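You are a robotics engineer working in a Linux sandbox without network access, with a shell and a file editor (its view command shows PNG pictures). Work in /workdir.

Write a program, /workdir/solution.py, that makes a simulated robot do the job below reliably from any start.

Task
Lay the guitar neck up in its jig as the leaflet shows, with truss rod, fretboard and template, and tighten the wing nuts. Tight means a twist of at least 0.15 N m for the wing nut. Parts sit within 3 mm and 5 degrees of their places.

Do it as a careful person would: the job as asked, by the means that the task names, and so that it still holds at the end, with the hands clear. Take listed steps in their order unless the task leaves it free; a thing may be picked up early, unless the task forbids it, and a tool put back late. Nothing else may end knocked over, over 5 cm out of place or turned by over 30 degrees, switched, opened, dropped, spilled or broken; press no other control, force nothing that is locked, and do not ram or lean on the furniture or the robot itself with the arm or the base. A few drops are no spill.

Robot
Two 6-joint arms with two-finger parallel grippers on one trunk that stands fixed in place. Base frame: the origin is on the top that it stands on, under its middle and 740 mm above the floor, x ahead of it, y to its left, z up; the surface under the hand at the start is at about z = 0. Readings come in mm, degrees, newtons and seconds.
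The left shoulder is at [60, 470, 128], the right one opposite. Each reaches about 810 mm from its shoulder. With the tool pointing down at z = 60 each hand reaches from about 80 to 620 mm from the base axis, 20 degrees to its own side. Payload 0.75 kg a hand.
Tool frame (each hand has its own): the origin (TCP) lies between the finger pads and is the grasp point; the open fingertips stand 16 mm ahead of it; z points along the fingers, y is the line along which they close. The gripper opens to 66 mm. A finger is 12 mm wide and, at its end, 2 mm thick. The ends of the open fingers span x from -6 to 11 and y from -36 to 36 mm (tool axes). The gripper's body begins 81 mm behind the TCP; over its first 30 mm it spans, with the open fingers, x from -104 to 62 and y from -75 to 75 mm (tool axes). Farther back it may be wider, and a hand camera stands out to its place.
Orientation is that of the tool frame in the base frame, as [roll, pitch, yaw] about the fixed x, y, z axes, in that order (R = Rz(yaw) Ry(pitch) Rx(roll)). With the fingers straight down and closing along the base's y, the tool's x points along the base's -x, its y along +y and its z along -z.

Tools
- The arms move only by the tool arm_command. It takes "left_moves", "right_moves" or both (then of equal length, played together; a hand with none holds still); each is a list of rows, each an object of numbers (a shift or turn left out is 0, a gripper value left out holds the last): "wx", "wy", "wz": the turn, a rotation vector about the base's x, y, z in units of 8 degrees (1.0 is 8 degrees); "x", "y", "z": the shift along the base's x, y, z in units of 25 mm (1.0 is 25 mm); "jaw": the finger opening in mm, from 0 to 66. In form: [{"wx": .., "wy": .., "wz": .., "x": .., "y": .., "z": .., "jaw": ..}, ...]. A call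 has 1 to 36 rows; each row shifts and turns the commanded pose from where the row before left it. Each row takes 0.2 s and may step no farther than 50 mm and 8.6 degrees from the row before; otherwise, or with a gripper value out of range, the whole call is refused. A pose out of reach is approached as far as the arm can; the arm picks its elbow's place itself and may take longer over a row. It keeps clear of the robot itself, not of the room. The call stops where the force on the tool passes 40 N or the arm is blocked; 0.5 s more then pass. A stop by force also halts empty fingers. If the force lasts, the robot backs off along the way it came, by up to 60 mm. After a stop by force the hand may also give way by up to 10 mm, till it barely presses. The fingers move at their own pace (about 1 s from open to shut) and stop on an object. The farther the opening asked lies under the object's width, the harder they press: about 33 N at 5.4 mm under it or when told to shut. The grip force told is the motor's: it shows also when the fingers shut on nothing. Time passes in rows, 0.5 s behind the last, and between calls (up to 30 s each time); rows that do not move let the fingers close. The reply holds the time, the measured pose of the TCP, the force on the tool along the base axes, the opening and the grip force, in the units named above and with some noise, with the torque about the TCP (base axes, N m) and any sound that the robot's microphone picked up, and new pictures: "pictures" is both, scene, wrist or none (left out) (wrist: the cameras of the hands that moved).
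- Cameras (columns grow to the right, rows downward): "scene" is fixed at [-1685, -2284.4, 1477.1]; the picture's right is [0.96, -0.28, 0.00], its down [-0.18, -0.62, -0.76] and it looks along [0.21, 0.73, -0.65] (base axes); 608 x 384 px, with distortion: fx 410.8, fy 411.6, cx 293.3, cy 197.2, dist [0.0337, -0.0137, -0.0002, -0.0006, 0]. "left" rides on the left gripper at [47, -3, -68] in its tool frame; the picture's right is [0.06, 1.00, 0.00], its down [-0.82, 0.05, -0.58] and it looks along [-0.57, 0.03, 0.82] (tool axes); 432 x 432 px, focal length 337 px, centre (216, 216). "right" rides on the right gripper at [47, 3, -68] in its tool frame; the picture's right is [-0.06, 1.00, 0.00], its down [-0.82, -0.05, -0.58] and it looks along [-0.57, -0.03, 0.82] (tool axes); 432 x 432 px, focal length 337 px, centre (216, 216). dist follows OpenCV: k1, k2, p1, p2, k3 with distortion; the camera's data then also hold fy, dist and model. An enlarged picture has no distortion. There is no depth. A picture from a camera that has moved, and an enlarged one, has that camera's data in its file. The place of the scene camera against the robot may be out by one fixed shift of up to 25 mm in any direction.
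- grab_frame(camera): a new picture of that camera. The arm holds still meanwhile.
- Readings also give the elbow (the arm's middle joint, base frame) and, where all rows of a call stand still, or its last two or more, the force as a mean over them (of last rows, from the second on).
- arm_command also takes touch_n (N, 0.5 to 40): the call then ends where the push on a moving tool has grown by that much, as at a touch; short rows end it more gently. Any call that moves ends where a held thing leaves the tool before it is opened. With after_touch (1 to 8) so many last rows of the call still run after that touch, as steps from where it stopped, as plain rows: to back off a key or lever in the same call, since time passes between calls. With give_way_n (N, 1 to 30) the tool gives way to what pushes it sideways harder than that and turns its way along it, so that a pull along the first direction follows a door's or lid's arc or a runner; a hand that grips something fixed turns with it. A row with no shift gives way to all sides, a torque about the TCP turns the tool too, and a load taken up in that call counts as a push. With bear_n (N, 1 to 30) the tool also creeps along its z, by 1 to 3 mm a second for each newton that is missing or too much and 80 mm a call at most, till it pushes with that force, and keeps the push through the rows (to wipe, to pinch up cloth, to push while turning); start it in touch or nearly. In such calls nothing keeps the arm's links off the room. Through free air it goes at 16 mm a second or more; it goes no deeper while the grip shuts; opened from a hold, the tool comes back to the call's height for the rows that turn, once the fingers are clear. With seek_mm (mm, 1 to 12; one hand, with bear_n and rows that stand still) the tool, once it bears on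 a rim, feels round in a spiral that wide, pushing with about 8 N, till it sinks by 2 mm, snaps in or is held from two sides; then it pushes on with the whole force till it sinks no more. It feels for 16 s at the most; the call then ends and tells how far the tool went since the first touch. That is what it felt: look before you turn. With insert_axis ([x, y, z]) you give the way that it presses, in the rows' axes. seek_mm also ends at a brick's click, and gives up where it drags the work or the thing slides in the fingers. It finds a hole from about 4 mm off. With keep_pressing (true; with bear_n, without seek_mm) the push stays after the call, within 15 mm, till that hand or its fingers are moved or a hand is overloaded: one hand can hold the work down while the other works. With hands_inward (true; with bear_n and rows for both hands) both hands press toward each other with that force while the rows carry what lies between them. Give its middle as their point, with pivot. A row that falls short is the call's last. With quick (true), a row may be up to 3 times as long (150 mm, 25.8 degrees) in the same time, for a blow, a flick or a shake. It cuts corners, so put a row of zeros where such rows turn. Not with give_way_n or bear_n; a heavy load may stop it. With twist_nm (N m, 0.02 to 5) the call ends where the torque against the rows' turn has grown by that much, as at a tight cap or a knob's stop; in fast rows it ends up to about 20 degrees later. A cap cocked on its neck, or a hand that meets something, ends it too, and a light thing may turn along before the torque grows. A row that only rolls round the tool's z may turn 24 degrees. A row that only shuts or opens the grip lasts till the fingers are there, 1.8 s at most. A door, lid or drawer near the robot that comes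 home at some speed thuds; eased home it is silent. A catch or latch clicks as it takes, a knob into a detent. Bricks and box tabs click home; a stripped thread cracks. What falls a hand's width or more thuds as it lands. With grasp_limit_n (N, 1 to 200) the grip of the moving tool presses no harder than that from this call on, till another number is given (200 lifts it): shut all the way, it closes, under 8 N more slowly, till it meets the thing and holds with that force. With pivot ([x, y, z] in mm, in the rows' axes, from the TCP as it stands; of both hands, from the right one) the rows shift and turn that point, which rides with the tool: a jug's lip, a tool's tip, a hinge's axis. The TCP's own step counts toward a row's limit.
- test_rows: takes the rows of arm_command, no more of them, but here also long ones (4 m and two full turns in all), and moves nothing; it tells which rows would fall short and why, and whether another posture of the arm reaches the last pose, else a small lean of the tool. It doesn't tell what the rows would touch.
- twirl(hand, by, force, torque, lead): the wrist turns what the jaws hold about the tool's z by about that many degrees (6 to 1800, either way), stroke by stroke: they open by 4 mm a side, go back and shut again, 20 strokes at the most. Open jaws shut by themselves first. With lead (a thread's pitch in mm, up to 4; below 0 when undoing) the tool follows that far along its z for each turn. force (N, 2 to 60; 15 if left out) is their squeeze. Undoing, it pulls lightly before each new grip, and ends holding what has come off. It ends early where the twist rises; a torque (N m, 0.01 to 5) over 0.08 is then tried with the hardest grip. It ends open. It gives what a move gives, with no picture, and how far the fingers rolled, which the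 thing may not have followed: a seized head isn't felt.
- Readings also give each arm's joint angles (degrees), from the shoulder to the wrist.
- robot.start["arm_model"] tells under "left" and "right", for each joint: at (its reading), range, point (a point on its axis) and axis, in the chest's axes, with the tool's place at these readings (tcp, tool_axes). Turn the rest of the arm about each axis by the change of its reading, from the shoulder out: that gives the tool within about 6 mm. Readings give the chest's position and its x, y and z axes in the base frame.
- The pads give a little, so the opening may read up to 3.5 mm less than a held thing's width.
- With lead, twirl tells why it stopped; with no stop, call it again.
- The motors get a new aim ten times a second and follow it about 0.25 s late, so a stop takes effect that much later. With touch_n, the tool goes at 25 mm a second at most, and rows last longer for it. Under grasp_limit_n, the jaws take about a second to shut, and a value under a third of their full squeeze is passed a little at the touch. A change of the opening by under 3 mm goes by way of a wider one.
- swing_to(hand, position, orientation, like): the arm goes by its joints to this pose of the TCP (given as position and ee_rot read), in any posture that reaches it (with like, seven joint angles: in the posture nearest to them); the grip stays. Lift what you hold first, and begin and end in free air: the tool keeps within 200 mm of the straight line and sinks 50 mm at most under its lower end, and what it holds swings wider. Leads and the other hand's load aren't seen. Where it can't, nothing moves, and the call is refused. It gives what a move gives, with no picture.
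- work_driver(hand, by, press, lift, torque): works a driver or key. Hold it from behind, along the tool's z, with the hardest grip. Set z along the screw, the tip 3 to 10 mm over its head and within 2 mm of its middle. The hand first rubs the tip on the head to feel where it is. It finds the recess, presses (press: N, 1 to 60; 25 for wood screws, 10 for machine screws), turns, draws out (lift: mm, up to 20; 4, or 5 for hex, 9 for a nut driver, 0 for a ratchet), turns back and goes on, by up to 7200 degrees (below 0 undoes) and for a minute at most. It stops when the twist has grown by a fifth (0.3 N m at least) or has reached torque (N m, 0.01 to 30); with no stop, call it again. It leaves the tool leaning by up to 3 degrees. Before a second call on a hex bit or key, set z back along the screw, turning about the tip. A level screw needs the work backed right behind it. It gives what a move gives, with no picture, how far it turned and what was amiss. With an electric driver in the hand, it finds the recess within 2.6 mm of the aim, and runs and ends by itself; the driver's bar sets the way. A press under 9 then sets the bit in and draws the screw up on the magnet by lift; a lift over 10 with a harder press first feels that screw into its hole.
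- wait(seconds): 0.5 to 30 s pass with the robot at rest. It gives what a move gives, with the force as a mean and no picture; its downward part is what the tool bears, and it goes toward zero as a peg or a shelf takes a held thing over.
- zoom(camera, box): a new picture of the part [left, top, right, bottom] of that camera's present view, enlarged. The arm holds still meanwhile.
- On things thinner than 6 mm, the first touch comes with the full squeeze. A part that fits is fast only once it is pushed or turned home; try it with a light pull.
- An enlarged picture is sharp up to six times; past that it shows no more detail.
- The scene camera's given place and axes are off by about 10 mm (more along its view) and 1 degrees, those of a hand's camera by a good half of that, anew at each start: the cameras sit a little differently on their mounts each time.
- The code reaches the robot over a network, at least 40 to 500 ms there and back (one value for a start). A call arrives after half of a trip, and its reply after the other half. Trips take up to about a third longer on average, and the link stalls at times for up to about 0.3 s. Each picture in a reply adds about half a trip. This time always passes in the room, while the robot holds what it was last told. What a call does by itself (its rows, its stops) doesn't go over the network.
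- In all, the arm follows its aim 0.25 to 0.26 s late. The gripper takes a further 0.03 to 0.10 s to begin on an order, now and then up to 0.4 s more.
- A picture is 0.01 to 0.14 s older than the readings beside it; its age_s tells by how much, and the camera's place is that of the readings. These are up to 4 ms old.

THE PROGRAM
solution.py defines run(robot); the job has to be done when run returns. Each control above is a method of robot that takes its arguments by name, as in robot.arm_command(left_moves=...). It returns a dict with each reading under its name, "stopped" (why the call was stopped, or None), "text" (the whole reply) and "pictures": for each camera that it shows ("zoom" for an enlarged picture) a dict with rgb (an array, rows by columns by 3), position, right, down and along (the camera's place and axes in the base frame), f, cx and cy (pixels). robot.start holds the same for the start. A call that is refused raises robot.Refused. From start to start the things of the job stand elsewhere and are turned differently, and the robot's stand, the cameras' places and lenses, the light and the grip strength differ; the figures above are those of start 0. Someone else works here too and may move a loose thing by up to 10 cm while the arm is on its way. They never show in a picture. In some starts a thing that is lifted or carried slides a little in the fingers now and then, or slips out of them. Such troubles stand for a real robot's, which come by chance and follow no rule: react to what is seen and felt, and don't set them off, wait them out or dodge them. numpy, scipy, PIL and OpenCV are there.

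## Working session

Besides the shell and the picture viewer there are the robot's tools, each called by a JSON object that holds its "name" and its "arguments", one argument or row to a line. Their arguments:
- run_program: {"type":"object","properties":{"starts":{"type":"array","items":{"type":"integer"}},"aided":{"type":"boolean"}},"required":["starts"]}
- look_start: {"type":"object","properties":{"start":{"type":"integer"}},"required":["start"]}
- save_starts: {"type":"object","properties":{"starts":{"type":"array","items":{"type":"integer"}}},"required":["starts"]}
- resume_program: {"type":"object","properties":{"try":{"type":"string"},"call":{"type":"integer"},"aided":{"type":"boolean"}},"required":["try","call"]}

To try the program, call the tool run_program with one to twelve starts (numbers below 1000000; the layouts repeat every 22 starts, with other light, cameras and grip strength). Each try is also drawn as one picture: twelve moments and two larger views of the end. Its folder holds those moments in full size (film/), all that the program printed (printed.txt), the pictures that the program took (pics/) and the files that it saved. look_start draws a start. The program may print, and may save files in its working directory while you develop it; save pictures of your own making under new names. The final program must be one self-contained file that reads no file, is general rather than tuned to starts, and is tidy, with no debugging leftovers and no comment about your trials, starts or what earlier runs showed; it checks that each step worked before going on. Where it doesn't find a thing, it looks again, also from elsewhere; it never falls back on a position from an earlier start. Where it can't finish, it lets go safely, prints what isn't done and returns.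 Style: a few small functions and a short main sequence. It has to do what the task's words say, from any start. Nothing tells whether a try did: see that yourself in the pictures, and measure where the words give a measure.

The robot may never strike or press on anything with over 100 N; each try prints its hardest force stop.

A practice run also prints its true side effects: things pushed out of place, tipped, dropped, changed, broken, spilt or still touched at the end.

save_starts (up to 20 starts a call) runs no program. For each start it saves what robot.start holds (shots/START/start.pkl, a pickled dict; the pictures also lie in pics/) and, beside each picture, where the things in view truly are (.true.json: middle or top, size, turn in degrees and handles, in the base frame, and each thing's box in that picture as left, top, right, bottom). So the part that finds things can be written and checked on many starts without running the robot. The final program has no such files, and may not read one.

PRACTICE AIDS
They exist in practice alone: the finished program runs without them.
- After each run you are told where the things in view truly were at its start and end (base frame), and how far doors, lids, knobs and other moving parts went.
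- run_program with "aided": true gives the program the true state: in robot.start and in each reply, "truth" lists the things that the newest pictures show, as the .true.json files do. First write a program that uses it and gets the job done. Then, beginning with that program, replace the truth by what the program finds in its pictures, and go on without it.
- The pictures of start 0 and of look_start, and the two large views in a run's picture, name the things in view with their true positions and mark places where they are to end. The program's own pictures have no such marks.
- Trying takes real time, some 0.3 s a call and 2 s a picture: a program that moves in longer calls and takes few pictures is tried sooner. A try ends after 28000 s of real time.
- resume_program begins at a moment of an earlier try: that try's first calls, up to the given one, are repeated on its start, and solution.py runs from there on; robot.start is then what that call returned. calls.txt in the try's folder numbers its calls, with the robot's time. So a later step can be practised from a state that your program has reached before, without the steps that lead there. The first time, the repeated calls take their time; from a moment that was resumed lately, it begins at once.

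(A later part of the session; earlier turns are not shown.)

```bash
cd /workdir; cat src/g_take.py src/h_place.py
```

```text
# ---------------------------------------------------------------- taking a part

FINGER_TIP = 16.5
LEAFLET = 210       # the hands keep from going farther than this past the jig, where the leaflet leans
Grip = namedtuple('Grip', 'x y height yaw slack width opening top')    # height of the fingertips; slack along them
GRIPS = dict(
    neck=Grip(9, 0, 3, 0, 16, 51.3, 66, NECK_THICK), rod=Grip(0, 0, 4.5, 0, 0, 5.8, 24, 9),
    board=Grip(0, 0, .8, 0, 0, 49.5, 66, BOARD_THICK), template=Grip(0, 1.5, .8, 4, 0, 54, 66, BOARD_THICK),
    bar=Grip(0, 0, 4, 90, 16, 24, 42, BAR_THICK), block=Grip(0, 0, 4, 90, 0, 32, 54, 35),
    pin=Grip(0, 0, 17, 0, 0, 6, 24, PIN_LENGTH), nut=Grip(0, 0, 2.5, 0, 0, 14.2, 34, 18))
RADIUS = dict(neck=330, rod=214, board=210, template=65, bar=46, block=45, pin=0, nut=0)
Plan = namedtuple('Plan', 'arm grip leaning target')


def grips(kind, upright):
    """Ways to hold a part: cost, the tool's pose against it, and that pose leaning to reach farther."""
    grip = GRIPS[kind]
    slides, spins = np.unique(np.linspace(-grip.slack, grip.slack, 5)), range(0, 360, 30 if kind == 'pin' else 180)
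    for slide, spin, tilt, lean in product(slides, spins, [0] if upright else range(-30, 31, 10), (0, -6, 6, -12, 12)):
        place = flat(grip.x, grip.y, grip.height + abs(tilt) / 15, grip.yaw) @ flat(slide, 0, 0, spin)
        tool, leaning = (place @ pose([0, 0, 0], rot('xy', [angle, tilt])) @ DOWN @ flat(0, 0, -FINGER_TIP)
                         for angle in (0, lean))
        if not lean or RADIUS[kind] < 50 and kind != 'pin':
            yield abs(slide) / 10 + abs(tilt) / 5 + abs(lean) / 1.5, tool, raised(leaning, abs(lean) / 5)


def clashes(world, part, tool):
    """Whether the open gripper would come near another part."""
    points = np.vstack([apply(world[other], SHAPES[kind_of(other)].edges[:, :3])
                        for other in world.parts() if other != part and world.parent[other] != part])
    points = apply(inv(tool), points[points[:, 2] > apply(tool, [0, 0, FINGER_TIP])[2] + 1])
    gripper = finger_shape(GRIPS[kind_of(part)].opening)
    gripper.solid(BODY[:, :2], -111, -81)
    return any((points @ planes[:, :3].T + planes[:, 3]).max(1).min(initial=9) < 4.5 for planes in gripper.solids)


def plan(world, arms, part, targets, upright=False):
    """The easiest way for one arm to bring a part to one of the targets, or None."""
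    options, source, leaflet = [], world[part], world['jig'][0, 3] + LEAFLET
    for arm, (cost, grip, leaning) in product(arms, grips(kind_of(part), upright)):
        cost += arm.strain(raised(source @ leaning, 45))
        cost += max(0, (apply(source @ leaning, BODY) @ [1, 0, -.36]).max() - leaflet) / 15
        if cost < np.inf:
            options += [(cost + arm.strain(raised(target @ grip, 30), upright), Plan(arm, grip, leaning, target))
                        for target in targets]
    options = sorted((option for option in options if option[0] < np.inf), key=lambda option: option[0])
    reachable = (way for _, way in options if way.arm.reaches(source @ way.leaning)
                 and way.arm.reaches(way.target @ way.grip))
    best = None
    for way in islice(reachable, 40):
        if not clashes(world, part, source @ way.leaning) and not clashes(world, part, way.target @ way.grip):
            return way
        best = best or way
    return best


def clear_the_way(arms, arm):
    for other in arms:
        if other is not arm:
            other.park()


def is_there(world, arm, part, shift, turn):
    """Looks whether a part lies about where it should, and learns just where."""
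    part = 'block' if world.parent[part] == 'block' else part
    return arm.inspect(part, spread([shift, shift, .1], [.05, .05, turn]), zoom=70 * (kind_of(part) == 'nut'))


def holds(arm, part):
    width = GRIPS[kind_of(part)].width
    return max(width - 6, width / 2) < arm.opening < width + 5


def let_go(world, arm, part):
    """Opens the fingers and draws the hand up and away."""
    if world.parent[part] == arm.hand:
        world.attach(part, None)
    arm.set_jaw(GRIPS[kind_of(part)].opening)
    arm.lift(45)
    arm.shift(arm.overhead(arm.tool), jaw=66)


def take(world, way, part):
    """Grips a part and lifts it a little. Tells whether that worked."""
    arm, kind = way.arm, kind_of(part)
    grip = GRIPS[kind]
    arm.shift(raised(world[part] @ way.leaning, 40), jaw=grip.opening)
    if not is_there(world, arm, part, 1.5, 1):
        return False
    tool = world[part] @ way.leaning
    world.homes.setdefault(part, []).append(world[part])
    if not arm.settle(raised(tool, grip.top - grip.height + 5), .5 if kind == 'nut' else .9, min(RADIUS[kind], 60)):
        return False
    arm.lower(arm.tool[2, 3] - tool[2, 3] - .4)
    world.attach(part, arm.hand)
    arm.set_jaw(0)
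    if holds(arm, part):
        shift, turn = dict(template=(1, 8), nut=(.4, 8)).get(kind, (.4, .4))
        world.loosen(part, spread([2 if kind == 'template' else .5, 4, .5], [8, 1.5, 4]))
        world.assume(part, arm.hand, inv(way.grip), spread([99, shift, 99], [.8, 99, turn]))
        arm.lift(45)
    return holds(arm, part)


def fetch(world, arms, part, targets, upright=False):
    """Picks a part up so that it can be brought to one of the targets. Gives the plan, or None if there is none."""
    for _ in range(8):
        way, planned = plan(world, arms, part, targets, upright), world[part]
        if way is None:
            return None
        clear_the_way(arms, way.arm)
        if way.arm.travel(way.arm.overhead(planned @ way.leaning)) and is_there(world, way.arm, part, 3, 2):
            if (abs(twist_to(world[part], planned)) > spread(12, 12)).any():
                continue
            if take(world, way, part):
                return way
        recover(world, arms, way.arm, part)
    raise Trouble(f'{part} cannot be picked up')


def recover(world, arms, arm, part):
    """Finds a part again that was missed, moved or lost from the fingers."""
    if arm.opening < 60 or not arm.is_up:
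        let_go(world, arm, part)
    find_again(world, arms, arm, 'block' if world.parent[part] == 'block' else part)
# ---------------------------------------------------------------- putting a part in its place

# depth: from the first touch down to the place; fall: how far above it the fingers have to let go;
# blind: whether the held part hides what it has to fit on
Seat = namedtuple('Seat', 'base pose depth spins fall blind', defaults=([0], 0, False))
# The neck's direction, and where its middle has to be then to pass the mast and the left arm's base.
TURNING = np.array([(-90, 240, 20), (-55, 220, 30), (-30, 190, 110), (0, 185, 190), (25, 195, 260), (37, 245, 305),
                    (45, 270, 295), (55, 290, 220), (90, 285, 140)])


def turning_path(arm, start, end):
    """Aims that carry the neck round, end for end."""
    aims, last, side = [arm.joints_for(start)], arm.joints_for(end), SIDE[arm.hand]
    way = np.sign(yaw_of(arm.chain.forward((aims[0] + last) / 2)[0] @ inv(start)))
    for direction in np.linspace(-90, 90, 25) * way:
        T = flat(0, 0, 0, direction - 90 * way) @ end
        x, y = (np.interp(direction * side, TURNING[:, 0], column) for column in TURNING.T[1:])
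        T[:2, 3] = x, y * side
        aims.append(arm.joints_for(T, aims[-1]))
    return aims + [last]


def holding(world, part, T):
    """The tool's pose that puts the held part at T."""
    return T @ inv(world.value[part])


def recheck(arm, part, shift, turn, zoom=0):
    """Looks how a part sits in the fingers."""
    return arm.inspect(part, spread([shift, shift / 4, shift], [turn / 3, turn, turn / 3]), zoom)


def bring(world, arm, part, T):
    """Carries the held part to a pose. A long part goes slowly and is kept level."""
    if RADIUS[kind_of(part)] < 100:
        return arm.travel(holding(world, part, T))
    recheck(arm, part, 1.5, 2)
    now, end = world[part], holding(world, part, T)
    start, over = (arm.overhead(X) for X in (holding(world, part, flat(*now[:3, 3], yaw_of(now))), end))
    turned = abs(yaw_of(inv(now) @ T)) > 90
    path = arm.straight(arm.tool, start, arm.aim)
    path += turning_path(arm, start, over) if turned else [arm.joints_for(over)]
    return arm.glide(path + arm.straight(over, end, path[-1]), step=25, turn=5)


def watch_end(world, arms, arm, part):
    """Brings the free hand's camera to the near end of a long part. Gives that arm and the point it sees."""
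    helper, radius = next(other for other in arms if other is not arm), RADIUS[kind_of(part)]
    ends = apply(world[part], [(radius - 20, 0, 0), (20 - radius, 0, 0)])
    point = ends[norm(ends - helper.shoulder, axis=1).argmin()]
    view = helper.viewpoint(point, 300, avoid=arm.tool[:3, 3]) if radius > 100 else None
    if view is not None and helper.travel(view):
        helper.look()
        return helper, point
    return None, None


def feel_round(arm, radius):
    """Rubs the held part round in a widening spiral, so that it drops in where it fits."""
    T, aims = arm.chain.forward(arm.aim)[0], []
    for k, width in enumerate(np.r_[np.linspace(2, 6.5, 32), 4, 2, 0]):
        x, y, yaw = width * np.array([np.cos(k * .7), np.sin(k * .7), np.sin(k * .43) * (radius > 0) / max(radius, 150)])
        aims.append(arm.chain.inverse(moved(T, np.array([x, y, 0, 0, 0, yaw])), arm.aim)[0])
    arm.send(aims)


def insert(world, arm, part, seat):
    """Lowers the held part into its seat bit by bit, feeling round where it stops short. Tells whether it is in."""
    def height():
        return (world[part] - world[seat.base] @ seat.pose)[2, 3] - seat.fall

    aimed = height()
    while height() > 1.5:
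        goal = max(min(height(), seat.depth - seat.fall + 1) - 6, -3)
        if not arm.lower(aimed - goal, step=3):
            return False
        aimed, reached = goal, height()
        if reached > goal + 4.5:
            if seat.fall and reached < 3.2:
                break
            feel_round(arm, RADIUS[kind_of(part)])
            if height() > max(reached - 1.5, 1.5):
                return height() < 3
    return True


def line_up(world, arms, arm, part, seat):
    """Brings the held part just over its seat."""
    def over(gap):
        return holding(world, part, raised(world[seat.base] @ seat.pose, seat.depth + gap))

    radius = RADIUS[kind_of(part)]
    if seat.base == 'neck':
        world.loosen('neck', spread([.5, .5, .1], [.03, .02, .1]))
    recheck(arm, part, 1.5, 2)
    helper, point = watch_end(world, arms, arm, part)
    arm.settle(over(5), 2, radius)
    recheck(arm, part, .3, .2)
    if helper:
        helper.look(point, 80)
    elif radius < 50:
        recheck(arm, part, .2, .2, zoom=32 + radius)
    return holds(arm, part) and arm.settle(over(3), .45, radius, tries=5)


def is_seated(world, arm, part, seat):
    """Looks from the side whether a part lies in its seat."""
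    kind, seen = kind_of(part), False
    corners, radius = SHAPES[kind].edges[:, :3], RADIUS[kind]
    world.put(part, seat.pose, spread([1, .6, 3], [1, .8, .2]), seat.base)
    for slant, distance in ((40, 170), (22, 200), (52, 230)):
        view = arm.viewpoint(world[part][:3, 3], distance + radius / 2, slant)
        if view is not None and arm.travel(view):
            seen |= arm.inspect(part, spread([.5, .3, 1], [.2, .2, .1]), zoom=60 * (radius == 0))
        if seen and abs(apply(world.value[part], corners) - apply(seat.pose, corners)).max() < 3.2:
            world.assume(part, seat.base, seat.pose, spread([1, 1, .2], [.2, .05, 1]))
            return True
    return False


def middle_spots(world, part):
    """Places for a part on the bench between the arms, as far as can be from the other things."""
    points = np.vstack([apply(world[other], SHAPES[kind_of(other)].edges[:, :3])
                        for other in world.parts() if part not in (other, world.parent[other])])[:, :2]
    x, y = max(product(range(170, 250, 15), range(-80, 81, 20)),
               key=lambda spot: min(norm(points - spot, axis=1).min(), 95) - norm(np.subtract(spot, (225, 0))) / 6)
    return [flat(x, y, 0, yaw) for yaw in range(0, 360, 30)]


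def put_down(world, arm, part, place):
    """Lays the held part on the bench or on its rest. Tells whether it lies there."""
    if not bring(world, arm, part, raised(place, 40)) or not holds(arm, part):
        return False
    recheck(arm, part, 1.5, 2)
    arm.settle(holding(world, part, raised(place, 8)), 3)
    arm.lower(world[part][2, 3] - place[2, 3] + 3)
    let_go(world, arm, part)
    world.put(part, flat(*world[part][:2, 3], place[2, 3], yaw_of(world[part])), spread([1, 1, .1], [.03, .03, 1]))
    return is_there(world, arm, part, 2, 3)


def move_to(world, arms, part, places):
    """Takes a part to one of these places on the bench."""
    for _ in range(4):
        way = fetch(world, arms, part, places)
        if way is None:
            break
        if put_down(world, way.arm, part, way.target):
            return
        recover(world, arms, way.arm, part)
    raise Trouble(f'{part} cannot be set down')


def preview(world, arms, seat):
    """Looks at a seat with an empty hand, since the neck may have shifted between its stops."""
    point = (world[seat.base] @ seat.pose)[:3, 3]
    arm = min(arms, key=lambda arm: norm(arm.shoulder - point))
    view = arm.viewpoint(point, 230)
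    clear_the_way(arms, arm)
    if view is not None and arm.travel(view):
        world.loosen('board', spread([.5, .3, 0], 0))
        arm.inspect(seat.base, spread([1, .7, .1], [.03, .02, .15]))


def lower_into(world, arms, arm, part, seat):
    """Carries the held part to its seat and tries a few times to get it in."""
    for attempt in range(4):
        over = raised(world[seat.base] @ seat.pose, seat.depth + 25)
        if not (arm.lift(25) if attempt else bring(world, arm, part, over)) or not holds(arm, part):
            return False
        if line_up(world, arms, arm, part, seat) and insert(world, arm, part, seat) and holds(arm, part):
            return True
    return False


def present(world, arms, part, seat):
    """Brings a part into its seat, by way of the bench's middle if no arm reaches both. Gives the arm that holds it
    there and the seat as the part is turned."""
    for _ in range(5):
        if seat.blind:
            preview(world, arms, seat)
        seats = [seat._replace(pose=seat.pose @ flat(0, 0, 0, spin)) for spin in seat.spins]
        targets = [world[seat.base] @ turned.pose for turned in seats]
        way = fetch(world, arms, part, targets, kind_of(part) == 'nut')
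        if way is None:
            load = 'block' if world.parent[part] == 'block' else part
            move_to(world, arms, load, middle_spots(world, load))
            continue
        turned = next(turned for turned, target in zip(seats, targets) if target is way.target)
        if lower_into(world, arms, way.arm, part, turned):
            return way.arm, turned
        if holds(way.arm, part) and kind_of(part) == 'pin':
            break
        if not (holds(way.arm, part) and way.arm.lift(45) and put_down(world, way.arm, part, world.homes[part][-1])):
            recover(world, arms, way.arm, part)
    raise Trouble(f'{part} does not go in')


def fit_in(world, arms, part, seat):
    """Puts a part in its seat and sees that it lies there."""
    for _ in range(4):
        arm, turned = present(world, arms, part, seat)
        let_go(world, arm, part)
        if is_seated(world, arm, part, turned):
            return
    raise Trouble(f'{part} does not lie right')
```

```bash
cd /workdir; cat src/i_nuts.py src/j_main.py dev/dbg.py dev/x3.py dev/x4.py dev/sv.py lk.py ed.py
```

```text
# ---------------------------------------------------------------- screwing the nuts down

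CLAMP_HEIGHT = JIG_TOP + NECK_THICK + BOARD_THICK
NUT_DOWN, THREAD_TOP, PITCH = CLAMP_HEIGHT + BAR_THICK, STUD_TOP - 6.5, 1
STROKE_END = 155            # the wrist's roll at which each stroke ends
SNUG, TIGHT = .2, .3        # N m


def rolled(arm, aim, roll):
    return np.r_[aim[:5], roll * arm.clockwise]


def nut_grip(world, nut):
    """The tool's pose on the hub of a nut that sits on its stud, with the fingertips well clear of the bar."""
    height = world.value[nut][2, 3]
    return raised(world[nut], max(2.5, NUT_DOWN + 5 - height)) @ DOWN @ flat(0, 0, -FINGER_TIP)


def turn_nut(world, arm, nut, torque, step=24):
    """Shuts the fingers and turns the nut clockwise, pressing it on while it is high. Tells whether the twist rose."""
    start, press = arm.roll, 3 * (world.value[nut][2, 3] > THREAD_TOP - 1.5)
    end = rolled(arm, arm.sunk(press), STROKE_END)
    aims = np.linspace(arm.aim, end, 2 + int((STROKE_END - start) / step))
    if press:
        aims[1:, :5] = end[:5]
    arm.send(aims[:36], jaw=0, quick=True, twist_nm=torque)
    angle = arm.roll - start
    world.value[nut] = world.value[nut] @ flat(0, 0, -angle / 360 * PITCH, -angle)
    return 'torque' in (arm.stopped or '')


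def wind_back(world, arm, nut):
    """Opens the fingers, turns the wrist back clear of the wings and comes down round the hub again."""
    if arm.adrift:
        arm.set_jaw(54)
        arm.lift(20)
    q = arm.joints_for(nut_grip(world, nut), arm.aim)
    q = rolled(arm, q, (q[5] * arm.clockwise + 160) % 180 - 160)
    arm.send([arm.aim, rolled(arm, q - RUN_UP, arm.roll), q - RUN_UP], jaw=54, quick=True)
    tool = nut_grip(world, nut)
    arm.settle(min((tool, tool @ flat(0, 0, 0, 180)), key=lambda T: abs(yaw_of(inv(arm.tool) @ T))), 1.5, tries=3)


def sits_on_stud(world, arm, nut):
    """Looks how high a nut sits on its stud and how it is turned."""
    if arm.opening < 50:
        arm.set_jaw(54)
    return arm.inspect(nut, spread([.1, .1, 2], [.05, .05, 1]), zoom=50)


def screw_down(world, arm, nut, gap):
    """Turns a nut stroke by stroke till it should be gap over the bar. Tells whether the twist rose before that."""
    while world.value[nut][2, 3] > NUT_DOWN + gap:
        wind_back(world, arm, nut)
        if turn_nut(world, arm, nut, SNUG):
            return True
        if not holds(arm, nut):
            break
    return False


def start_nut(world, arms, nut, seat):
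    """Puts a nut on its stud and runs it down till it nearly touches the bar. Gives the arm that did it."""
    for _ in range(3):
        arm = present(world, arms, nut, seat)[0]
        yaw = yaw_of(inv(world['jig']) @ world[nut])
        world.put(nut, seat.pose @ flat(0, 0, 0, yaw), spread([.2, .2, .5], [.3, .3, 2]), 'jig')
        turn_nut(world, arm, nut, SNUG)
        for _ in range(4):
            screw_down(world, arm, nut, 1.2)
            if not sits_on_stud(world, arm, nut):
                break
            if world.value[nut][2, 3] < NUT_DOWN + 3:
                let_go(world, arm, nut)
                return arm
        recover(world, arms, arm, nut)
    raise Trouble(f'{nut} does not go on its stud')


def tighten(world, arms, arm, nut):
    """Tightens a nut; it counts as tight when it lies on the bar and a slow turn from a fresh grip meets the twist."""
    clear_the_way(arms, arm)
    arm.travel(min((raised(nut_grip(world, nut), 30) @ flat(0, 0, 0, spin) for spin in (0, 180)), key=arm.strain))
    for _ in range(5):
        if sits_on_stud(world, arm, nut) and screw_down(world, arm, nut, -3) and sits_on_stud(world, arm, nut):
            wind_back(world, arm, nut)
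            if turn_nut(world, arm, nut, TIGHT, step=2) and holds(arm, nut) and sits_on_stud(world, arm, nut):
                if world.value[nut][2, 3] < NUT_DOWN + 3:
                    return let_go(world, arm, nut)
    raise Trouble(f'{nut} does not get tight')
# ---------------------------------------------------------------- the job

ANY_WAY = range(0, 360, 30)
NECK_SEAT = Seat('jig', flat(NECK_X, 0, JIG_TOP), 10)
ROD_SEAT = Seat('neck', flat(-93.5, 0, NECK_THICK - 10.5), 10.5, fall=6.5)
PIN_SEATS = [Seat('neck', flat(x, y, NECK_THICK - 10.5), 10.5, ANY_WAY) for x, y in PIN_HOLES]
BOARD_SEAT = Seat('neck', flat(BOARD_X, 0, NECK_THICK), 16)
TEMPLATE_SEAT = Seat('neck', flat(TEMPLATE_X, 0, HEAD_THICK), 10, blind=True)
BAR_SEATS = [Seat('jig', flat(x, 0, CLAMP_HEIGHT), STUD_TOP - CLAMP_HEIGHT, [0, 180]) for x, _ in STUDS[::2]]
NUT_SEATS = [Seat('jig', flat(x, y, THREAD_TOP), STUD_TOP - THREAD_TOP, ANY_WAY) for x, y in STUDS]


def in_turn(world, arms, parts, seats):
    """Pairs each seat with the nearest of the like parts that are left, if can be one that a single arm can bring."""
    parts = list(parts)
    for seat in seats:
        place = world[seat.base] @ seat.pose
        targets = [place @ flat(0, 0, 0, spin) for spin in seat.spins]
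        parts.sort(key=lambda part: (plan(world, arms, part, targets, part in NUTS) is None,
                                     norm(world[part][:2, 3] - place[:2, 3])))
        yield parts.pop(0), seat


def fit_pins(world, arms):
    """Sets both pins; if their block had to be carried over, it goes back to where it stood."""
    for pin, seat in zip(PINS, PIN_SEATS):
        fit_in(world, arms, pin, seat)
    if 'block' in world.homes:
        move_to(world, arms, 'block', world.homes['block'][:1])


def fit_bars(world, arms):
    for bar, seat in in_turn(world, arms, BARS, BAR_SEATS):
        fit_in(world, arms, bar, seat)


def fit_nuts(world, arms):
    """Runs all four nuts down before it tightens any, so that the bars stay level."""
    started = [(start_nut(world, arms, nut, seat), nut) for nut, seat in in_turn(world, arms, NUTS, NUT_SEATS)]
    for arm, nut in reversed(started):
        tighten(world, arms, arm, nut)


def clear_hands(world, arms):
    """Lays back whatever is still held, and takes both hands out of the way."""
    for arm in arms:
        for part in world.parts():
            if world.parent[part] == arm.hand and holds(arm, part):
                arm.lift(45)
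                put_down(world, arm, part, world.homes[part][-1])
        if arm.opening < 50:
            arm.set_jaw(54)
        arm.park()


STEPS = {
    'finding the parts': find_all,
    'neck': lambda world, arms: fit_in(world, arms, 'neck', NECK_SEAT),
    'truss rod': lambda world, arms: fit_in(world, arms, 'rod', ROD_SEAT),
    'pins': fit_pins,
    'fretboard': lambda world, arms: fit_in(world, arms, 'board', BOARD_SEAT),
    'template': lambda world, arms: fit_in(world, arms, 'template', TEMPLATE_SEAT),
    'clamp bars': fit_bars,
    'wing nuts': fit_nuts}


def run(robot):
    chains = {hand: Chain(robot.start, hand) for hand in SIDE}
    world = World(chains, {hand: chains[hand].home for hand in SIDE})
    arms, left_to_do = [Arm(robot, world, hand) for hand in SIDE], list(STEPS)
    try:
        for name, step in STEPS.items():
            step(world, arms)
            left_to_do.remove(name)
    except (Trouble, robot.Refused) as trouble:
        print(f'Stopped: {trouble}. Not done: {", ".join(left_to_do)}.')
    clear_hands(world, arms)
# ================================================================ development only
import pickle, time, traceback, os, sys
np.set_printoptions(precision=2, suppress=True, linewidth=200)
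cv2.setNumThreads(1)
LOG = dict(n=0, t=0, pics=0)
def say(*a): print(f"[{LOG['n']} {LOG['t']:.0f}s]", *a, flush=True)
def deg(d): return np.r_[d[:3], np.degrees(d[3:])]
def short(T): return f'({T[0,3]:.1f},{T[1,3]:.1f},{T[2,3]:.1f} yaw {yaw_of(T):.2f} tilt {tilt_of(T):.2f})'
class Spy:
    def __init__(s, robot): s.robot, s.start, s.Refused = robot, robot.start, robot.Refused; s.last = robot.start
    def __getattr__(s, name):
        def call(**k):
            try: r = getattr(s.robot, name)(**k)
            except s.robot.Refused as e: LOG['n'] += 1; say('REFUSED', name, str(e)[:200]); raise
            LOG['n'] += 1; LOG['t'] = r.get('time', LOG['t'])
            if 'left_position' in r: s.last = r
            if r.get('truth'): LOG['truth'] = r['truth']
            extra = [l for l in r.get('text', '').split('\n') if l and not l.startswith(('time', 'left_', 'right_', 'left joints', 'right joints', 'chest', 'truth'))] if name not in ('grab_frame', 'zoom') else []
            if r.get('stopped') or extra: say('NOTE', name, r.get('stopped'), ' / '.join(extra)[:300])
            return r
        return call
def overlay(w, pic, z=1., text=''):
    im = cv2.resize(pic.rgb, None, fx=z, fy=z, interpolation=cv2.INTER_CUBIC)
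    for n in w.parts() + [pic.hand]:
        sh = pic.fingers if n in SIDE else SHAPES[kind_of(n)]
        px, nm, sl, col, dk = visible_edges(pic, sh, w.relative(n, (pic.hand, 'camera'))[0], [] if n in SIDE else w.solids(pic, n))
        if not len(px): continue
        m, o, _ = find_edges(pic, px, nm, col, dk, 3); ok = ((m > .15) & (abs(o) < 1.5)).any(1)
        for u, g in zip(px, ok): cv2.circle(im, tuple(np.int32(u * z * 8 - 4)), 6, (0, 255, 0) if g else (255, 0, 255), -1, cv2.LINE_AA, 3)
    im = np.ascontiguousarray(im[::-1, ::-1]); cv2.putText(im, text, (3, 12), 0, .42, (255, 255, 0), 1); return im
def wrap(owner, name, after):
    old = owner[name] if isinstance(owner, dict) else getattr(owner, name)
    def new(*a, **k):
        r = old(*a, **k); after(r, *a, **k); return r
    if isinstance(owner, dict): owner[name] = new
    else: setattr(owner, name, new)
def _develop(p, arm, data): p.rgb = data['rgb']; p.raw = (data, arm.opening, arm.bench); p.fresh = True
wrap(Arm, 'develop', _develop)
NAMES = dict(neck='routed neck', rod='truss rod', board='drilled', template='peghead', bar='clamp bar', block='pin block', pin='locating', nut='wing nut')
def true_of(arm, part):
    c = arm.world[part][:3, 3]; ts = [t for t in LOG.get('truth') or [] if t['name'].startswith(NAMES[kind_of(part)])]
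    if not ts: return ''
    t = min(ts, key=lambda t: norm(np.array(t['centre']) - c)); return f"TRUE {part} {t['centre']} yaw {t['yaw']} tilt {t['tilt']} z {t['foot_top_z']} est {short(arm.world[part])}"
def _see(w, picture, parts=None):
    if not getattr(picture, 'fresh', False): return _old_see(w, picture, parts)
    snap = w.snapshot(); r = _old_see(w, picture, parts); tag = f"{LOG['n']:04d}"
    os.makedirs('looks', exist_ok=True)
    if parts is None: pickle.dump((snap, picture.raw, picture.hand, picture.joints), open(f"looks/{tag}.pkl", 'wb'))
    cv2.imwrite(f"looks/{tag}.jpg", overlay(w, picture, 1.25, f"{LOG['n']} {picture.hand}")[..., ::-1])
    held = [f'{n} in hand moved {deg(twist_to(w.value[n], snap[0][n]))}' for n in w.parts() if w.parent[n] in SIDE]
    say('look' if parts is None else 'relook', picture.hand, ' '.join(f'{n}:{v:.2f}' for n, v in r.items() if v is not None), *held)
    return r
_old_see = World.see; World.see = _see
def _unfresh(old):
    def new(world, pictures, *a):
        for p in pictures: p.fresh = False
        if len(pictures) == 1: os.makedirs('looks', exist_ok=True); pickle.dump((world.snapshot(), pictures[0].raw, pictures[0].hand, pictures[0].joints), open(f"looks/{LOG['n']:04d}.pkl", 'wb')); cv2.imwrite(f"looks/{LOG['n']:04d}.jpg", pictures[0].rgb[::-1, ::-1, ::-1])
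        return old(world, pictures, *a)
    return new
locate = _unfresh(locate)
wrap(Arm, 'inspect', lambda r, arm, part, *a, **k: LOG.get('truth') and say('   ', true_of(arm, part)))
def _settle(r, arm, T, *a, **k): say('settle', arm.hand, deg(twist_to(T, arm.tool)), 'lag', arm.lag)
wrap(Arm, 'settle', _settle)
def state(arm):
    l = arm.robot.last; h = arm.hand
    return f"tool {arm.tool[:3,3]} give {deg(twist_to(arm.chain.forward(arm.world.joints[h] - arm.lag)[0], arm.chain.forward(arm.aim)[0]))} F {l[h+'_wrist_force']} M {l[h+'_moment']} w {arm.opening}"
wrap(Arm, 'lower', lambda r, arm, d, **k: say(f'lower {d:.1f}', state(arm)))
wrap(Arm, 'set_jaw', lambda r, arm, o: say(f'jaw {o}', state(arm)))
G = globals()
wrap(G, 'feel_round', lambda r, arm, *a: say('felt', state(arm)))
wrap(G, 'search', lambda r, *a: say('search', ' '.join(f'{s:.2f}:{T[0,3]:.0f},{T[1,3]:.0f},{yaw_of(T):.0f}' for s, T in r[:6])))
wrap(G, 'survey', lambda r, *a: pickle.dump([(p.raw, p.hand, p.joints) for p in r] + [a[0][0].robot.start], open(f"survey_{LOG['n']}.pkl", 'wb')))
wrap(G, 'locate', lambda r, w, p, parts, *a: say('locate', *[f'{n} {short(w[n])}' for n in parts if n not in r], 'MISSING' * bool(r), *r))
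wrap(G, 'plan', lambda r, w, arms, part, *a, **k: say('plan', part, short(w[part]), r and (r.arm.hand, short(r.leaning @ DOWN), short(r.target))))
wrap(G, 'take', lambda r, w, way, part: say('TAKE', part, r))
wrap(G, 'insert', lambda r, w, arm, part, seat: say('INSERT', part, r, deg(twist_to(w.relative(part, seat.base)[0], seat.pose))))
wrap(Arm, 'lift', lambda r, arm, d, **k: say(f'lift {d:.1f}', state(arm)))
_assume = World.assume
def assume(w, name, to, T, dev):
    if to not in SIDE: say('found at', name, deg(twist_to(w.relative(name, to)[0], T)))
    _assume(w, name, to, T, dev)
World.assume = assume
wrap(G, 'is_seated', lambda r, w, arm, part, seat: say('SEATED', part, r, deg(twist_to(w.value[part], seat.pose))))
wrap(G, 'fit_in', lambda r, w, arms, part, seat: checkpoint(w, arms, part))
wrap(G, 'move_to', lambda r, w, arms, part, places: checkpoint(w, arms, 'SET DOWN ' + part + short(w[part])))
wrap(STEPS, 'finding the parts', lambda r, w, arms: checkpoint(w, arms, 'survey'))
wrap(G, 'recover', lambda r, w, arms, arm, part: say('RECOVERED', part))
def rstate(arm): return state(arm) + f' roll {arm.roll:.1f}'
wrap(G, 'sweep', lambda r, *a: say('sweep', f'{r[0]:.2f}', r[1], r[2]))
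wrap(G, 'turn_nut', lambda r, w, arm, nut, torque, **k: say('TURN', nut, torque, r, f'z {w.value[nut][2,3] - NUT_DOWN:.1f}', rstate(arm)))
wrap(G, 'sits_on_stud', lambda r, w, arm, nut: say('ON STUD', nut, r, f'z {w.value[nut][2,3] - NUT_DOWN:.1f}', true_of(arm, BARS[int(np.argmin([norm(w[b][:3,3] - w[nut][:3,3]) for b in BARS]))]) if LOG.get('truth') else ''))
wrap(G, 'start_nut', lambda r, w, arms, nut, seat: checkpoint(w, arms, 'started ' + nut))
wrap(G, 'tighten', lambda r, w, arms, arm, nut: checkpoint(w, arms, 'TIGHT ' + nut))
wrap(G, 'preview', lambda r, w, arms, seat: say('neck at', deg(twist_to(w.value['neck'], NECK_SEAT.pose))))
def checkpoint(world, arms, tag):
    pickle.dump((world.snapshot(), arms[0].robot.start, [{k: v for k, v in a.__dict__.items() if k not in ('robot', 'world', 'chain')} for a in arms], dict(LOG), arms[0].world.homes), open(f"cp_{LOG['n']}.pkl", 'wb'))
    say('CHECKPOINT', tag, f'cpu {time.process_time():.0f}')
def begin(robot, resume=None):
    robot = Spy(robot)
    if resume: snap, robot.start, states, log, homes = pickle.load(open(resume, 'rb')); LOG.update(log)
    pickle.dump([robot.start], open('start.pkl', 'wb'))
    chains = {hand: Chain(robot.start, hand) for hand in SIDE}
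    world = World(chains, {hand: chains[hand].home for hand in SIDE}); arms = [Arm(robot, world, hand) for hand in SIDE]
    if resume:
        world.restore(snap); world.homes = {k: v if isinstance(v, list) else [v] for k, v in homes.items()}
        for a, s in zip(arms, states): a.__dict__.update(s)
    return world, arms
def run(robot):
    t = robot.start.get('time') or 600 * ('right' in robot.start['pictures']); print('resumed at', t)
    if t > 500:
        world, arms = begin(robot, '/workdir/runs/013_start2/cp_318.pkl')
        try: fit_nuts(world, arms)
        except Exception: traceback.print_exc()
        clear_hands(world, arms); return
    world, arms = begin(robot, '/workdir/runs/013_start12/cp_217.pkl')
    try: trials(world, arms)
    except Exception: traceback.print_exc()
def err(world, part, seat): return deg(twist_to(world.relative(part, seat.base)[0], seat.pose))
def rosette(arm, top, n=35, first=.3):
    aims = []
    for k, a in enumerate(np.r_[np.linspace(first, top, n - 1), 0]):
        s = a * (-1) ** (k // 2) * (1 if k % 2 else .55); th = k // 2 * 2.4 / 2 * .62
        aims.append(arm.aim + np.r_[0, 0, 0, s * np.cos(th) - BACKLASH[3] / 2, s * np.sin(th) - BACKLASH[4] / 2, -1.2 * min(a, 1) * np.sin(k * .9) - .25])
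    return aims + [arm.aim]
def spiral(arm, top, n=35, first=.3):
    return [arm.aim + np.r_[0, 0, 0, a * np.cos(k * 1.1) - BACKLASH[3] / 2, a * np.sin(k * 1.1) - BACKLASH[4] / 2, np.sin(k * .47) - .25] for k, a in enumerate(np.linspace(first, top, n))] + [arm.aim]
def trials(world, arms):
    part, seat = 'template', TEMPLATE_SEAT
    preview(world, arms, seat)
    arm = fetch(world, arms, part, [world['neck'] @ seat.pose]).arm
    bring(world, arm, part, raised(world['neck'] @ seat.pose, 35))
    def touch(dx, dy):
        s = seat._replace(pose=seat.pose @ flat(dx, dy, 0)); line_up(world, arms, arm, part, s)
        arm.lower(err(world, part, seat)[2] - 7, step=3); e = err(world, part, seat); say('TOUCH', dx, dy, e, 'give', arm.give); return e
    def out(tag):
        e = err(world, part, seat); say('RESULT', tag, 'IN' if e[2] < 8.2 else 'out', e, rstate(arm)); arm.lift(28)
    touch(0, 0); out('plain')
    touch(0, 4.5)
    for q in spiral(arm, 1.3)[1::1]:
        arm.send([q]); say('  step', err(world, part, seat), f'give {arm.give:.1f}', arm.robot.last[arm.hand + '_wrist_force'])
    out('steps')
    for dx, dy in ((1.5, 0), (0, -1.5), (-1.2, 1.2), (0, 0), (1.7, 1.7), (-2.2, -1)):
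        for how in ('rosette', 'spiral', 'seek'):
            if touch(dx, dy)[2] > 8.2:
                if how == 'seek':
                    r = arm.robot.arm_command(**{arm.hand + '_moves': [{'x': 0}] * 2}, bear_n=8, seek_mm=4); arm.read(r); arm.aim, arm.adrift = world.joints[arm.hand] - arm.lag, True
                else: arm.send(globals()[how](arm, 1.3))
                out(f'{how} {dx} {dy}')
            else: out(f'direct {dx} {dy}')
def run(robot):
    world, arms = begin(robot)
    try:
        for name, step in STEPS.items(): step(world, arms)
        say('ALL DONE')
    except Exception: traceback.print_exc()
    clear_hands(world, arms)
exec(open('/workdir/dev/lib.py').read())
def load(path):
    d=pickle.load(open(path,'rb'));st=d[-1];ch={h:Chain(st,h) for h in SIDE}
    w=World(ch,{h:ch[h].home.copy() for h in SIDE});P=[]
    for (data,op,bench),h,q in d[:-1]:
        p=Picture(data,h,q,op,bench);p.rgb=data['rgb'];P.append(p)
    return w,P
def look(run,n):
    snap,(data,op,bench),h,q=pickle.load(open(f'/workdir/runs/{run}/looks/{n:04d}.pkl','rb'))
    st=pickle.load(open(sorted(glob.glob(f'/workdir/runs/{run}/survey_*.pkl')+glob.glob(f'/workdir/runs/{run}/start.pkl'))[0],'rb'))[-1];ch={g:Chain(st,g) for g in SIDE}
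    w=World(ch,{g:ch[g].home.copy() for g in SIDE});w.restore(snap);p=Picture(data,h,q,op,bench);p.rgb=data['rgb'];w.follow(h,q)
    return w,p
def crop(w,p,part,mm=22,out=400,at=(0,0,13)):
    c=apply(w.relative(part,(p.hand,'camera'))[0],at);u=p.project(c);r=mm*p.f/c[2];z=out/2/r
    M=np.array([[z,0,out/2-z*(u[0]-.5)-.5],[0,z,out/2-z*(u[1]-.5)-.5]]);im=cv2.warpAffine(p.rgb,M,(out,out),flags=cv2.INTER_CUBIC)
    for n in w.parts():
        px,nm,sl,col,dk=visible_edges(p,SHAPES[kind_of(n)],w.relative(n,(p.hand,'camera'))[0],w.solids(p,n))
        if not len(px): continue
        m,o,_=find_edges(p,px,nm,col,dk,3);ok=((m>.15)&(abs(o)<1.5)).any(1)
        for v,g in zip(px,ok): cv2.circle(im,tuple(np.int32(((v-u)*z+out/2-.5)*8)),10,(0,255,0) if g else (255,0,255),-1,cv2.LINE_AA,3)
    return np.ascontiguousarray(im[::-1,::-1])
import sys,cv2,glob,numpy as np
# lk.py run first last [columns] [size]
run=sys.argv[1];fs=sorted(glob.glob(f'/workdir/runs/{run}/looks/*.jpg'))
if ',' in sys.argv[2]: want=set(map(int,sys.argv[2].strip(',').split(',')));fs=[f for f in fs if int(f[-8:-4]) in want];a=sys.argv[3:]
else: fs=[f for f in fs if int(sys.argv[2])<=int(f[-8:-4])<=int(sys.argv[3])];a=sys.argv[4:]
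c=int(a[0]) if a else 4;z=int(a[1]) if len(a)>1 else 480
ims=[cv2.resize(cv2.imread(f),(z,z),interpolation=cv2.INTER_AREA) for f in fs]
while len(ims)%c: ims.append(ims[0]*0)
cv2.imwrite('/workdir/pics/a.png',np.vstack([np.hstack(ims[i:i+c]) for i in range(0,len(ims),c)]))
def sub(path,old,new,count=1):
    p='/workdir/'+path;s=open(p).read();assert old in s,(path,old[:60]);open(p,'w').write(s.replace(old,new) if count==0 else s.replace(old,new,count))
def block(path,start,end,new):
    p='/workdir/'+path;s=open(p).read();i=s.index(start);j=len(s) if end is None else s.index(end,i+1);open(p,'w').write(s[:i]+new+s[j:])
```

```bash
cd /workdir; grep -v "settle\|TURN" runs/014_start2/printed.txt | cut -c1-260 | head -90
```

```text
resumed at 571.8
[318 575s] plan nut 0 (193.3,401.2,-0.0 yaw 88.67 tilt 0.00) ('left', '(0.0,-1.7,20.1 yaw 0.00 tilt 6.00)', '(410.0,167.0,68.2 yaw 89.71 tilt 0.04)')
[318 575s] plan nut 1 (344.6,351.3,-0.0 yaw 30.46 tilt 0.00) ('left', '(0.0,0.0,19.0 yaw 0.00 tilt 0.00)', '(410.0,167.0,68.2 yaw 89.71 tilt 0.04)')
[318 575s] plan nut 2 (246.5,336.0,0.0 yaw 104.46 tilt 0.00) ('left', '(0.0,0.0,19.0 yaw 180.00 tilt 0.00)', '(410.0,167.0,68.2 yaw -90.29 tilt 0.04)')
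[318 575s] plan nut 3 (279.5,450.0,0.0 yaw -53.57 tilt 0.00) ('left', '(0.0,0.0,19.0 yaw 0.00 tilt 0.00)', '(410.0,167.0,68.2 yaw 89.71 tilt 0.04)')
[318 575s] plan nut 1 (344.6,351.3,-0.0 yaw 30.46 tilt 0.00) ('left', '(0.0,0.0,19.0 yaw 0.00 tilt 0.00)', '(410.0,167.0,68.2 yaw 89.71 tilt 0.04)')
[321 576s] look left jig:0.76
[321 576s] sweep 0.58 [0 0] 0
[321 576s]     TRUE nut 1 [347.0, 354.0, 9.0] yaw -150.0 tilt 0 z [0.0, 18.0] est (344.6,351.3,-0.0 yaw 30.47 tilt 0.00)
[323 579s] look left jig:0.68
[323 579s] sweep 0.55 [ 2 -2] 0
[323 579s]     TRUE nut 1 [347.0, 354.0, 9.0] yaw -150.0 tilt 0 z [0.0, 18.0] est (343.7,351.5,-0.0 yaw 30.47 tilt 0.00)
[326 585s] lower 20.1 tool [344.45 351.33  18.89] give [ 0.27 -0.38 -0.58  0.01 -0.04  0.16] F [0.6, 0.2, 2.5] M [0.02, 0.04, -0.04] w 33.7
[327 587s] jaw 0 tool [343.06 351.84  17.7 ] give [-1.13  0.13 -1.78  0.09  0.24  0.17] F [0.0, 0.0, 4.0] M [-0.05, -0.03, 0.0] w 13.0
[328 589s] lift 45.0 tool [343.95 351.62  63.42] give [ -7.31   0.78 -11.21   0.7    2.04   0.04] F [-0.6, -0.2, -3.8] M [-0.03, -0.06, 0.04] w 13.0
[328 589s] TAKE nut 1 True
[332 594s] look left jig:0.75 neck:0.07 board:0.03 bar 1:0.02 nut 1:0.48 nut 1 in hand moved [-0.93  0.08 -1.9   0.17 -1.14  0.67]
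[332 594s]     TRUE nut 1 [415.0, 172.0, 106.0] yaw -91.0 tilt 1 z [97.0, 115.0] est (410.2,168.6,98.5 yaw 88.79 tilt 1.40)
[334 597s] look left jig:0.63 neck:0.06 board:0.03 bar 1:0.03 nut 1:0.24 nut 1 in hand moved [ 0. -0. -0. -0. -0. -0.]
[334 597s] relook left nut 1:0.27 nut 1 in hand moved [0. 0. 0. 0. 0. 0.]
[334 597s]     TRUE nut 1 [414.0, 172.0, 84.0] yaw -90.0 tilt 1 z [75.0, 93.0] est (409.7,168.5,76.3 yaw 89.57 tilt 0.25)
[335 597s] look left jig:0.20 neck:0.14 board:0.55 bar 1:0.05 nut 1:0.27 nut 1 in hand moved [ 0.02  0.   -0.01  0.   -0.01  0.  ]
[335 597s] relook left nut 1:0.27 nut 1 in hand moved [0. 0. 0. 0. 0. 0.]
[335 597s]     TRUE nut 1 [414.0, 172.0, 84.0] yaw -90.0 tilt 1 z [74.0, 93.0] est (409.8,168.1,76.1 yaw 89.56 tilt 0.22)
[338 605s] lower 7.4 tool [409.89 166.6   86.54] give [-0.14 -0.56 -0.35 -0.1   0.08  0.07] F [2.2, -0.9, 4.5] M [0.14, 0.04, 0.01] w 13.0
[338 605s] INSERT nut 1 True [ 0.56 -0.2   1.32 -0.28 -0.1   0.24]
[367 689s] jaw 54 tool [408.81 167.61  81.61] give [-0.13 -0.18 -2.    0.01  0.42  0.34] F [1.5, -0.8, 2.7] M [0.07, 0.05, 0.02] w 53.5
[368 689s] look left jig:0.02 neck:0.78 board:0.02 bar 1:0.05
[368 689s] sweep 0.50 [-3  1] -20
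[368 689s]     TRUE nut 1 [414.0, 170.0, 72.0] yaw 145.0 tilt 0 z [63.0, 81.0] est (409.9,167.2,63.2 yaw -34.50 tilt 0.04)
[368 689s] ON STUD nut 1 True z 1.4 TRUE bar 1 [368.0, 171.0, 60.0] yaw -90.0 tilt 9 z [43.0, 77.0] est (363.5,167.1,45.7 yaw 89.84 tilt 0.13)
[369 691s] jaw 34 tool [409.15 167.8   79.7 ] give [-0.71  0.71 -4.02  0.38  0.63  0.25] F [-1.0, -0.2, 1.4] M [0.0, 0.04, 0.05] w 33.5
[370 693s] lift 45.0 tool [409.57 166.87 123.28] give [ -4.41  -0.51 -17.17   1.48   2.07  -0.12] F [-0.2, 0.4, -4.0] M [-0.02, -0.1, 0.02] w 33.5
[371 694s] CHECKPOINT started nut 1 cpu 11
[371 694s] plan nut 2 (246.5,336.0,0.0 yaw 104.46 tilt 0.00) ('left', '(0.0,0.0,19.0 yaw 180.00 tilt 0.00)', '(317.9,167.6,68.2 yaw -90.29 tilt 0.04)')
[371 694s] plan nut 3 (279.5,450.0,0.0 yaw -53.57 tilt 0.00) ('left', '(0.0,0.0,19.0 yaw 0.00 tilt 0.00)', '(317.9,167.6,68.2 yaw 89.71 tilt 0.04)')
[371 694s] plan nut 0 (193.2,401.3,-0.0 yaw 88.68 tilt 0.00) ('left', '(0.0,-1.7,20.1 yaw 0.00 tilt 6.00)', '(317.9,167.6,68.2 yaw 89.71 tilt 0.04)')
[371 694s] plan nut 2 (246.5,336.0,0.0 yaw 104.46 tilt 0.00) ('left', '(0.0,0.0,19.0 yaw 180.00 tilt 0.00)', '(317.9,167.6,68.2 yaw -90.29 tilt 0.04)')
[373 697s] look left jig:0.55
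[373 697s] sweep 0.54 [-2 -5] -24
[373 697s]     TRUE nut 2 [248.0, 339.0, 9.0] yaw -100.0 tilt 0 z [0.0, 18.0] est (245.5,337.2,-0.0 yaw 80.46 tilt 0.00)
[373 697s] plan nut 2 (245.5,337.2,-0.0 yaw 80.46 tilt 0.00) ('left', '(0.0,0.0,19.0 yaw 180.00 tilt 0.00)', '(317.9,167.6,68.2 yaw -90.29 tilt 0.04)')
[375 700s] look left jig:1.00
[375 700s] sweep 0.59 [0 0] 0
[375 700s]     TRUE nut 2 [248.0, 339.0, 9.0] yaw -100.0 tilt 0 z [0.0, 18.0] est (245.5,337.2,-0.0 yaw 80.46 tilt 0.00)
[377 702s] look left 
[377 702s] sweep 0.57 [-2 -2] 0
[377 702s]     TRUE nut 2 [248.0, 339.0, 9.0] yaw -100.0 tilt 0 z [0.0, 18.0] est (245.2,337.6,-0.0 yaw 80.46 tilt 0.00)
[382 712s] lower 20.0 tool [244.66 336.85  19.72] give [-0.2  -0.57  0.18 -0.11  0.19  0.03] F [1.3, -0.2, 3.4] M [0.01, 0.05, -0.04] w 33.6
[383 714s] jaw 0 tool [244.26 337.26  18.82] give [-0.6  -0.16 -0.72  0.01  0.27  0.03] F [2.3, 0.2, 3.6] M [-0.02, 0.05, -0.03] w 13.3
[384 716s] lift 45.0 tool [244.99 336.06  66.86] give [-6.67  2.11 -7.18  0.9   1.48  0.03] F [-1.2, 0.4, -3.8] M [-0.06, -0.05, 0.06] w 13.3
[384 716s] TAKE nut 2 True
[388 722s] look left jig:1.00 board:0.08 bar 1:0.03 nut 2:0.47 nut 2 in hand moved [ 0.16  0.03 -1.45 -0.33 -2.29  0.99]
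[388 722s]     TRUE nut 2 [322.0, 168.0, 107.0] yaw 88.0 tilt 1 z [98.0, 116.0] est (317.2,166.6,98.6 yaw -91.53 tilt 2.52)
[390 725s] look left jig:1.00 board:0.03 bar 1:0.04 nut 2:0.27 nut 2 in hand moved [ 0. -0.  0. -0. -0. -0.]
[390 725s] relook left nut 2:0.30 nut 2 in hand moved [0. 0. 0. 0. 0. 0.]
[390 725s]     TRUE nut 2 [322.0, 170.0, 86.0] yaw 89.0 tilt 2 z [77.0, 96.0] est (317.3,167.9,77.7 yaw -90.43 tilt 0.37)
[391 725s] look left jig:1.00 bar 1:0.08 nut 2:0.24 nut 2 in hand moved [ 0.  0.  0.  0. -0.  0.]
[391 725s] relook left nut 2:0.24 nut 2 in hand moved [0. 0. 0. 0. 0. 0.]
[391 725s]     TRUE nut 2 [321.0, 170.0, 86.0] yaw 89.0 tilt 2 z [76.0, 95.0] est (317.2,167.8,77.2 yaw -90.42 tilt 0.38)
[393 732s] lower 8.1 tool [317.87 168.9   94.69] give [ 0.51 -0.61  6.78 -0.5  -0.3   0.01] F [0.2, 1.7, 15.0] M [0.15, 0.25, -0.05] w 13.2
[394 740s] felt tool [318.88 167.44  93.78] give [ 1.51 -2.11  5.89 -1.1  -0.8   0.54] F [-0.5, 2.4, 10.4] M [-0.09, 0.04, 0.07] w 13.1
[394 740s] INSERT nut 2 False [ 2.27  1.47  7.39  0.96 -1.06  0.62]
[395 742s] lift 25.0 tool [319.33 166.9  118.56] give [ -4.87   1.62 -14.73   1.36   1.49   0.01] F [0.0, 0.5, -4.3] M [-0.03, -0.02, -0.07] w 13.1
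[396 742s] look left jig:0.53 board:0.06 bar 1:0.03 nut 2:0.16 nut 2 in hand moved [ 0.  0. -0.  0. -0.  0.]
[396 742s] relook left nut 2:0.15 nut 2 in hand moved [0. 0. 0. 0. 0. 0.]
[396 742s]     TRUE nut 2 [324.0, 168.0, 110.0] yaw 87.0 tilt 0 z [101.0, 119.0] est (319.4,164.8,100.4 yaw -89.62 tilt 1.37)
[398 746s] look left jig:1.00 board:0.03 bar 1:0.04 nut 2:0.23 nut 2 in hand moved [ 0. -0.  0. -0. -0. -0.]
[398 746s] relook left nut 2:0.22 nut 2 in hand moved [0. 0. 0. 0. 0. 0.]
[398 746s]     TRUE nut 2 [323.0, 170.0, 88.0] yaw 86.0 tilt 2 z [79.0, 98.0] est (318.3,167.5,78.4 yaw -90.12 tilt 0.20)
[399 746s] look left jig:0.87 bar 1:0.08 nut 2:0.24 nut 2 in hand moved [ 0.  0. -0.  0. -0.  0.]
[399 746s] relook left nut 2:0.21 nut 2 in hand moved [0. 0. 0. 0. 0. 0.]
[399 746s]     TRUE nut 2 [322.0, 170.0, 87.0] yaw 86.0 tilt 2 z [77.0, 96.0] est (317.6,167.7,77.1 yaw -90.05 tilt 0.25)
[404 758s] lower 8.4 tool [318.39 169.09  93.61] give [ 0.63 -0.43  5.89 -0.23 -0.3   0.14] F [0.4, 0.8, 13.9] M [0.16, 0.21, -0.04] w 13.1
[405 766s] felt tool [317.63 169.43  85.02] give [-0.13 -0.17 -2.73 -0.12 -0.3   0.55] F [0.8, 0.6, -1.0] M [-0.24, -0.15, 0.1] w 13.0
[405 766s] INSERT nut 2 True [-0.01 -0.01 -1.4   0.32 -0.12  0.6 ]
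[436 851s] jaw 54 tool [316.98 167.91  80.52] give [-1.2   0.08 -2.4  -0.02  0.46  0.35] F [0.8, -0.7, 1.5] M [0.03, 0.11, 0.01] w 53.9
[437 851s] look left jig:0.61 board:0.71 bar 1:0.07
[437 851s] sweep 0.45 [-2  0] -24
[437 851s]     TRUE nut 2 [322.0, 170.0, 72.0] yaw -45.0 tilt 0 z [63.0, 81.0] est (317.9,167.8,63.0 yaw 132.83 tilt 0.07)
[437 851s] ON STUD nut 2 True z 1.2 TRUE bar 1 [367.0, 171.0, 54.0] yaw -90.0 tilt 0 z [46.0, 62.0] est (363.5,167.0,45.8 yaw 89.84 tilt 0.13)
[438 854s] jaw 34 tool [317.23 167.51  80.59] give [-1.6   0.18 -2.7   0.11  0.51  0.35] F [-1.5, 0.2, -0.5] M [-0.04, -0.1, -0.06] w 33.9
[439 856s] lift 45.0 tool [316.46 167.14 125.89] give [ -5.69   1.56 -13.99   1.37   1.69  -0.11] F [-0.3, -0.4, -3.5] M [-0.04, -0.11, 0.01] w 33.9
[440 857s] CHECKPOINT started nut 2 cpu 25
[440 857s] plan nut 0 (193.1,401.4,-0.0 yaw 88.68 tilt 0.00) None
[440 857s] plan nut 3 (279.5,450.0,0.0 yaw -53.57 tilt 0.00) None
[440 857s] plan nut 0 (193.1,401.4,-0.0 yaw 88.68 tilt 0.00) None
[440 857s] plan nut 0 (193.1,401.4,-0.0 yaw 88.68 tilt 0.00) ('left', '(-5.6,0.0,19.3 yaw 180.00 tilt 20.00)', '(200.0,0.0,0.0 yaw 0.00 tilt 0.00)')
[442 860s] look left 
[442 860s] sweep 0.49 [-2 -6] 4
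```

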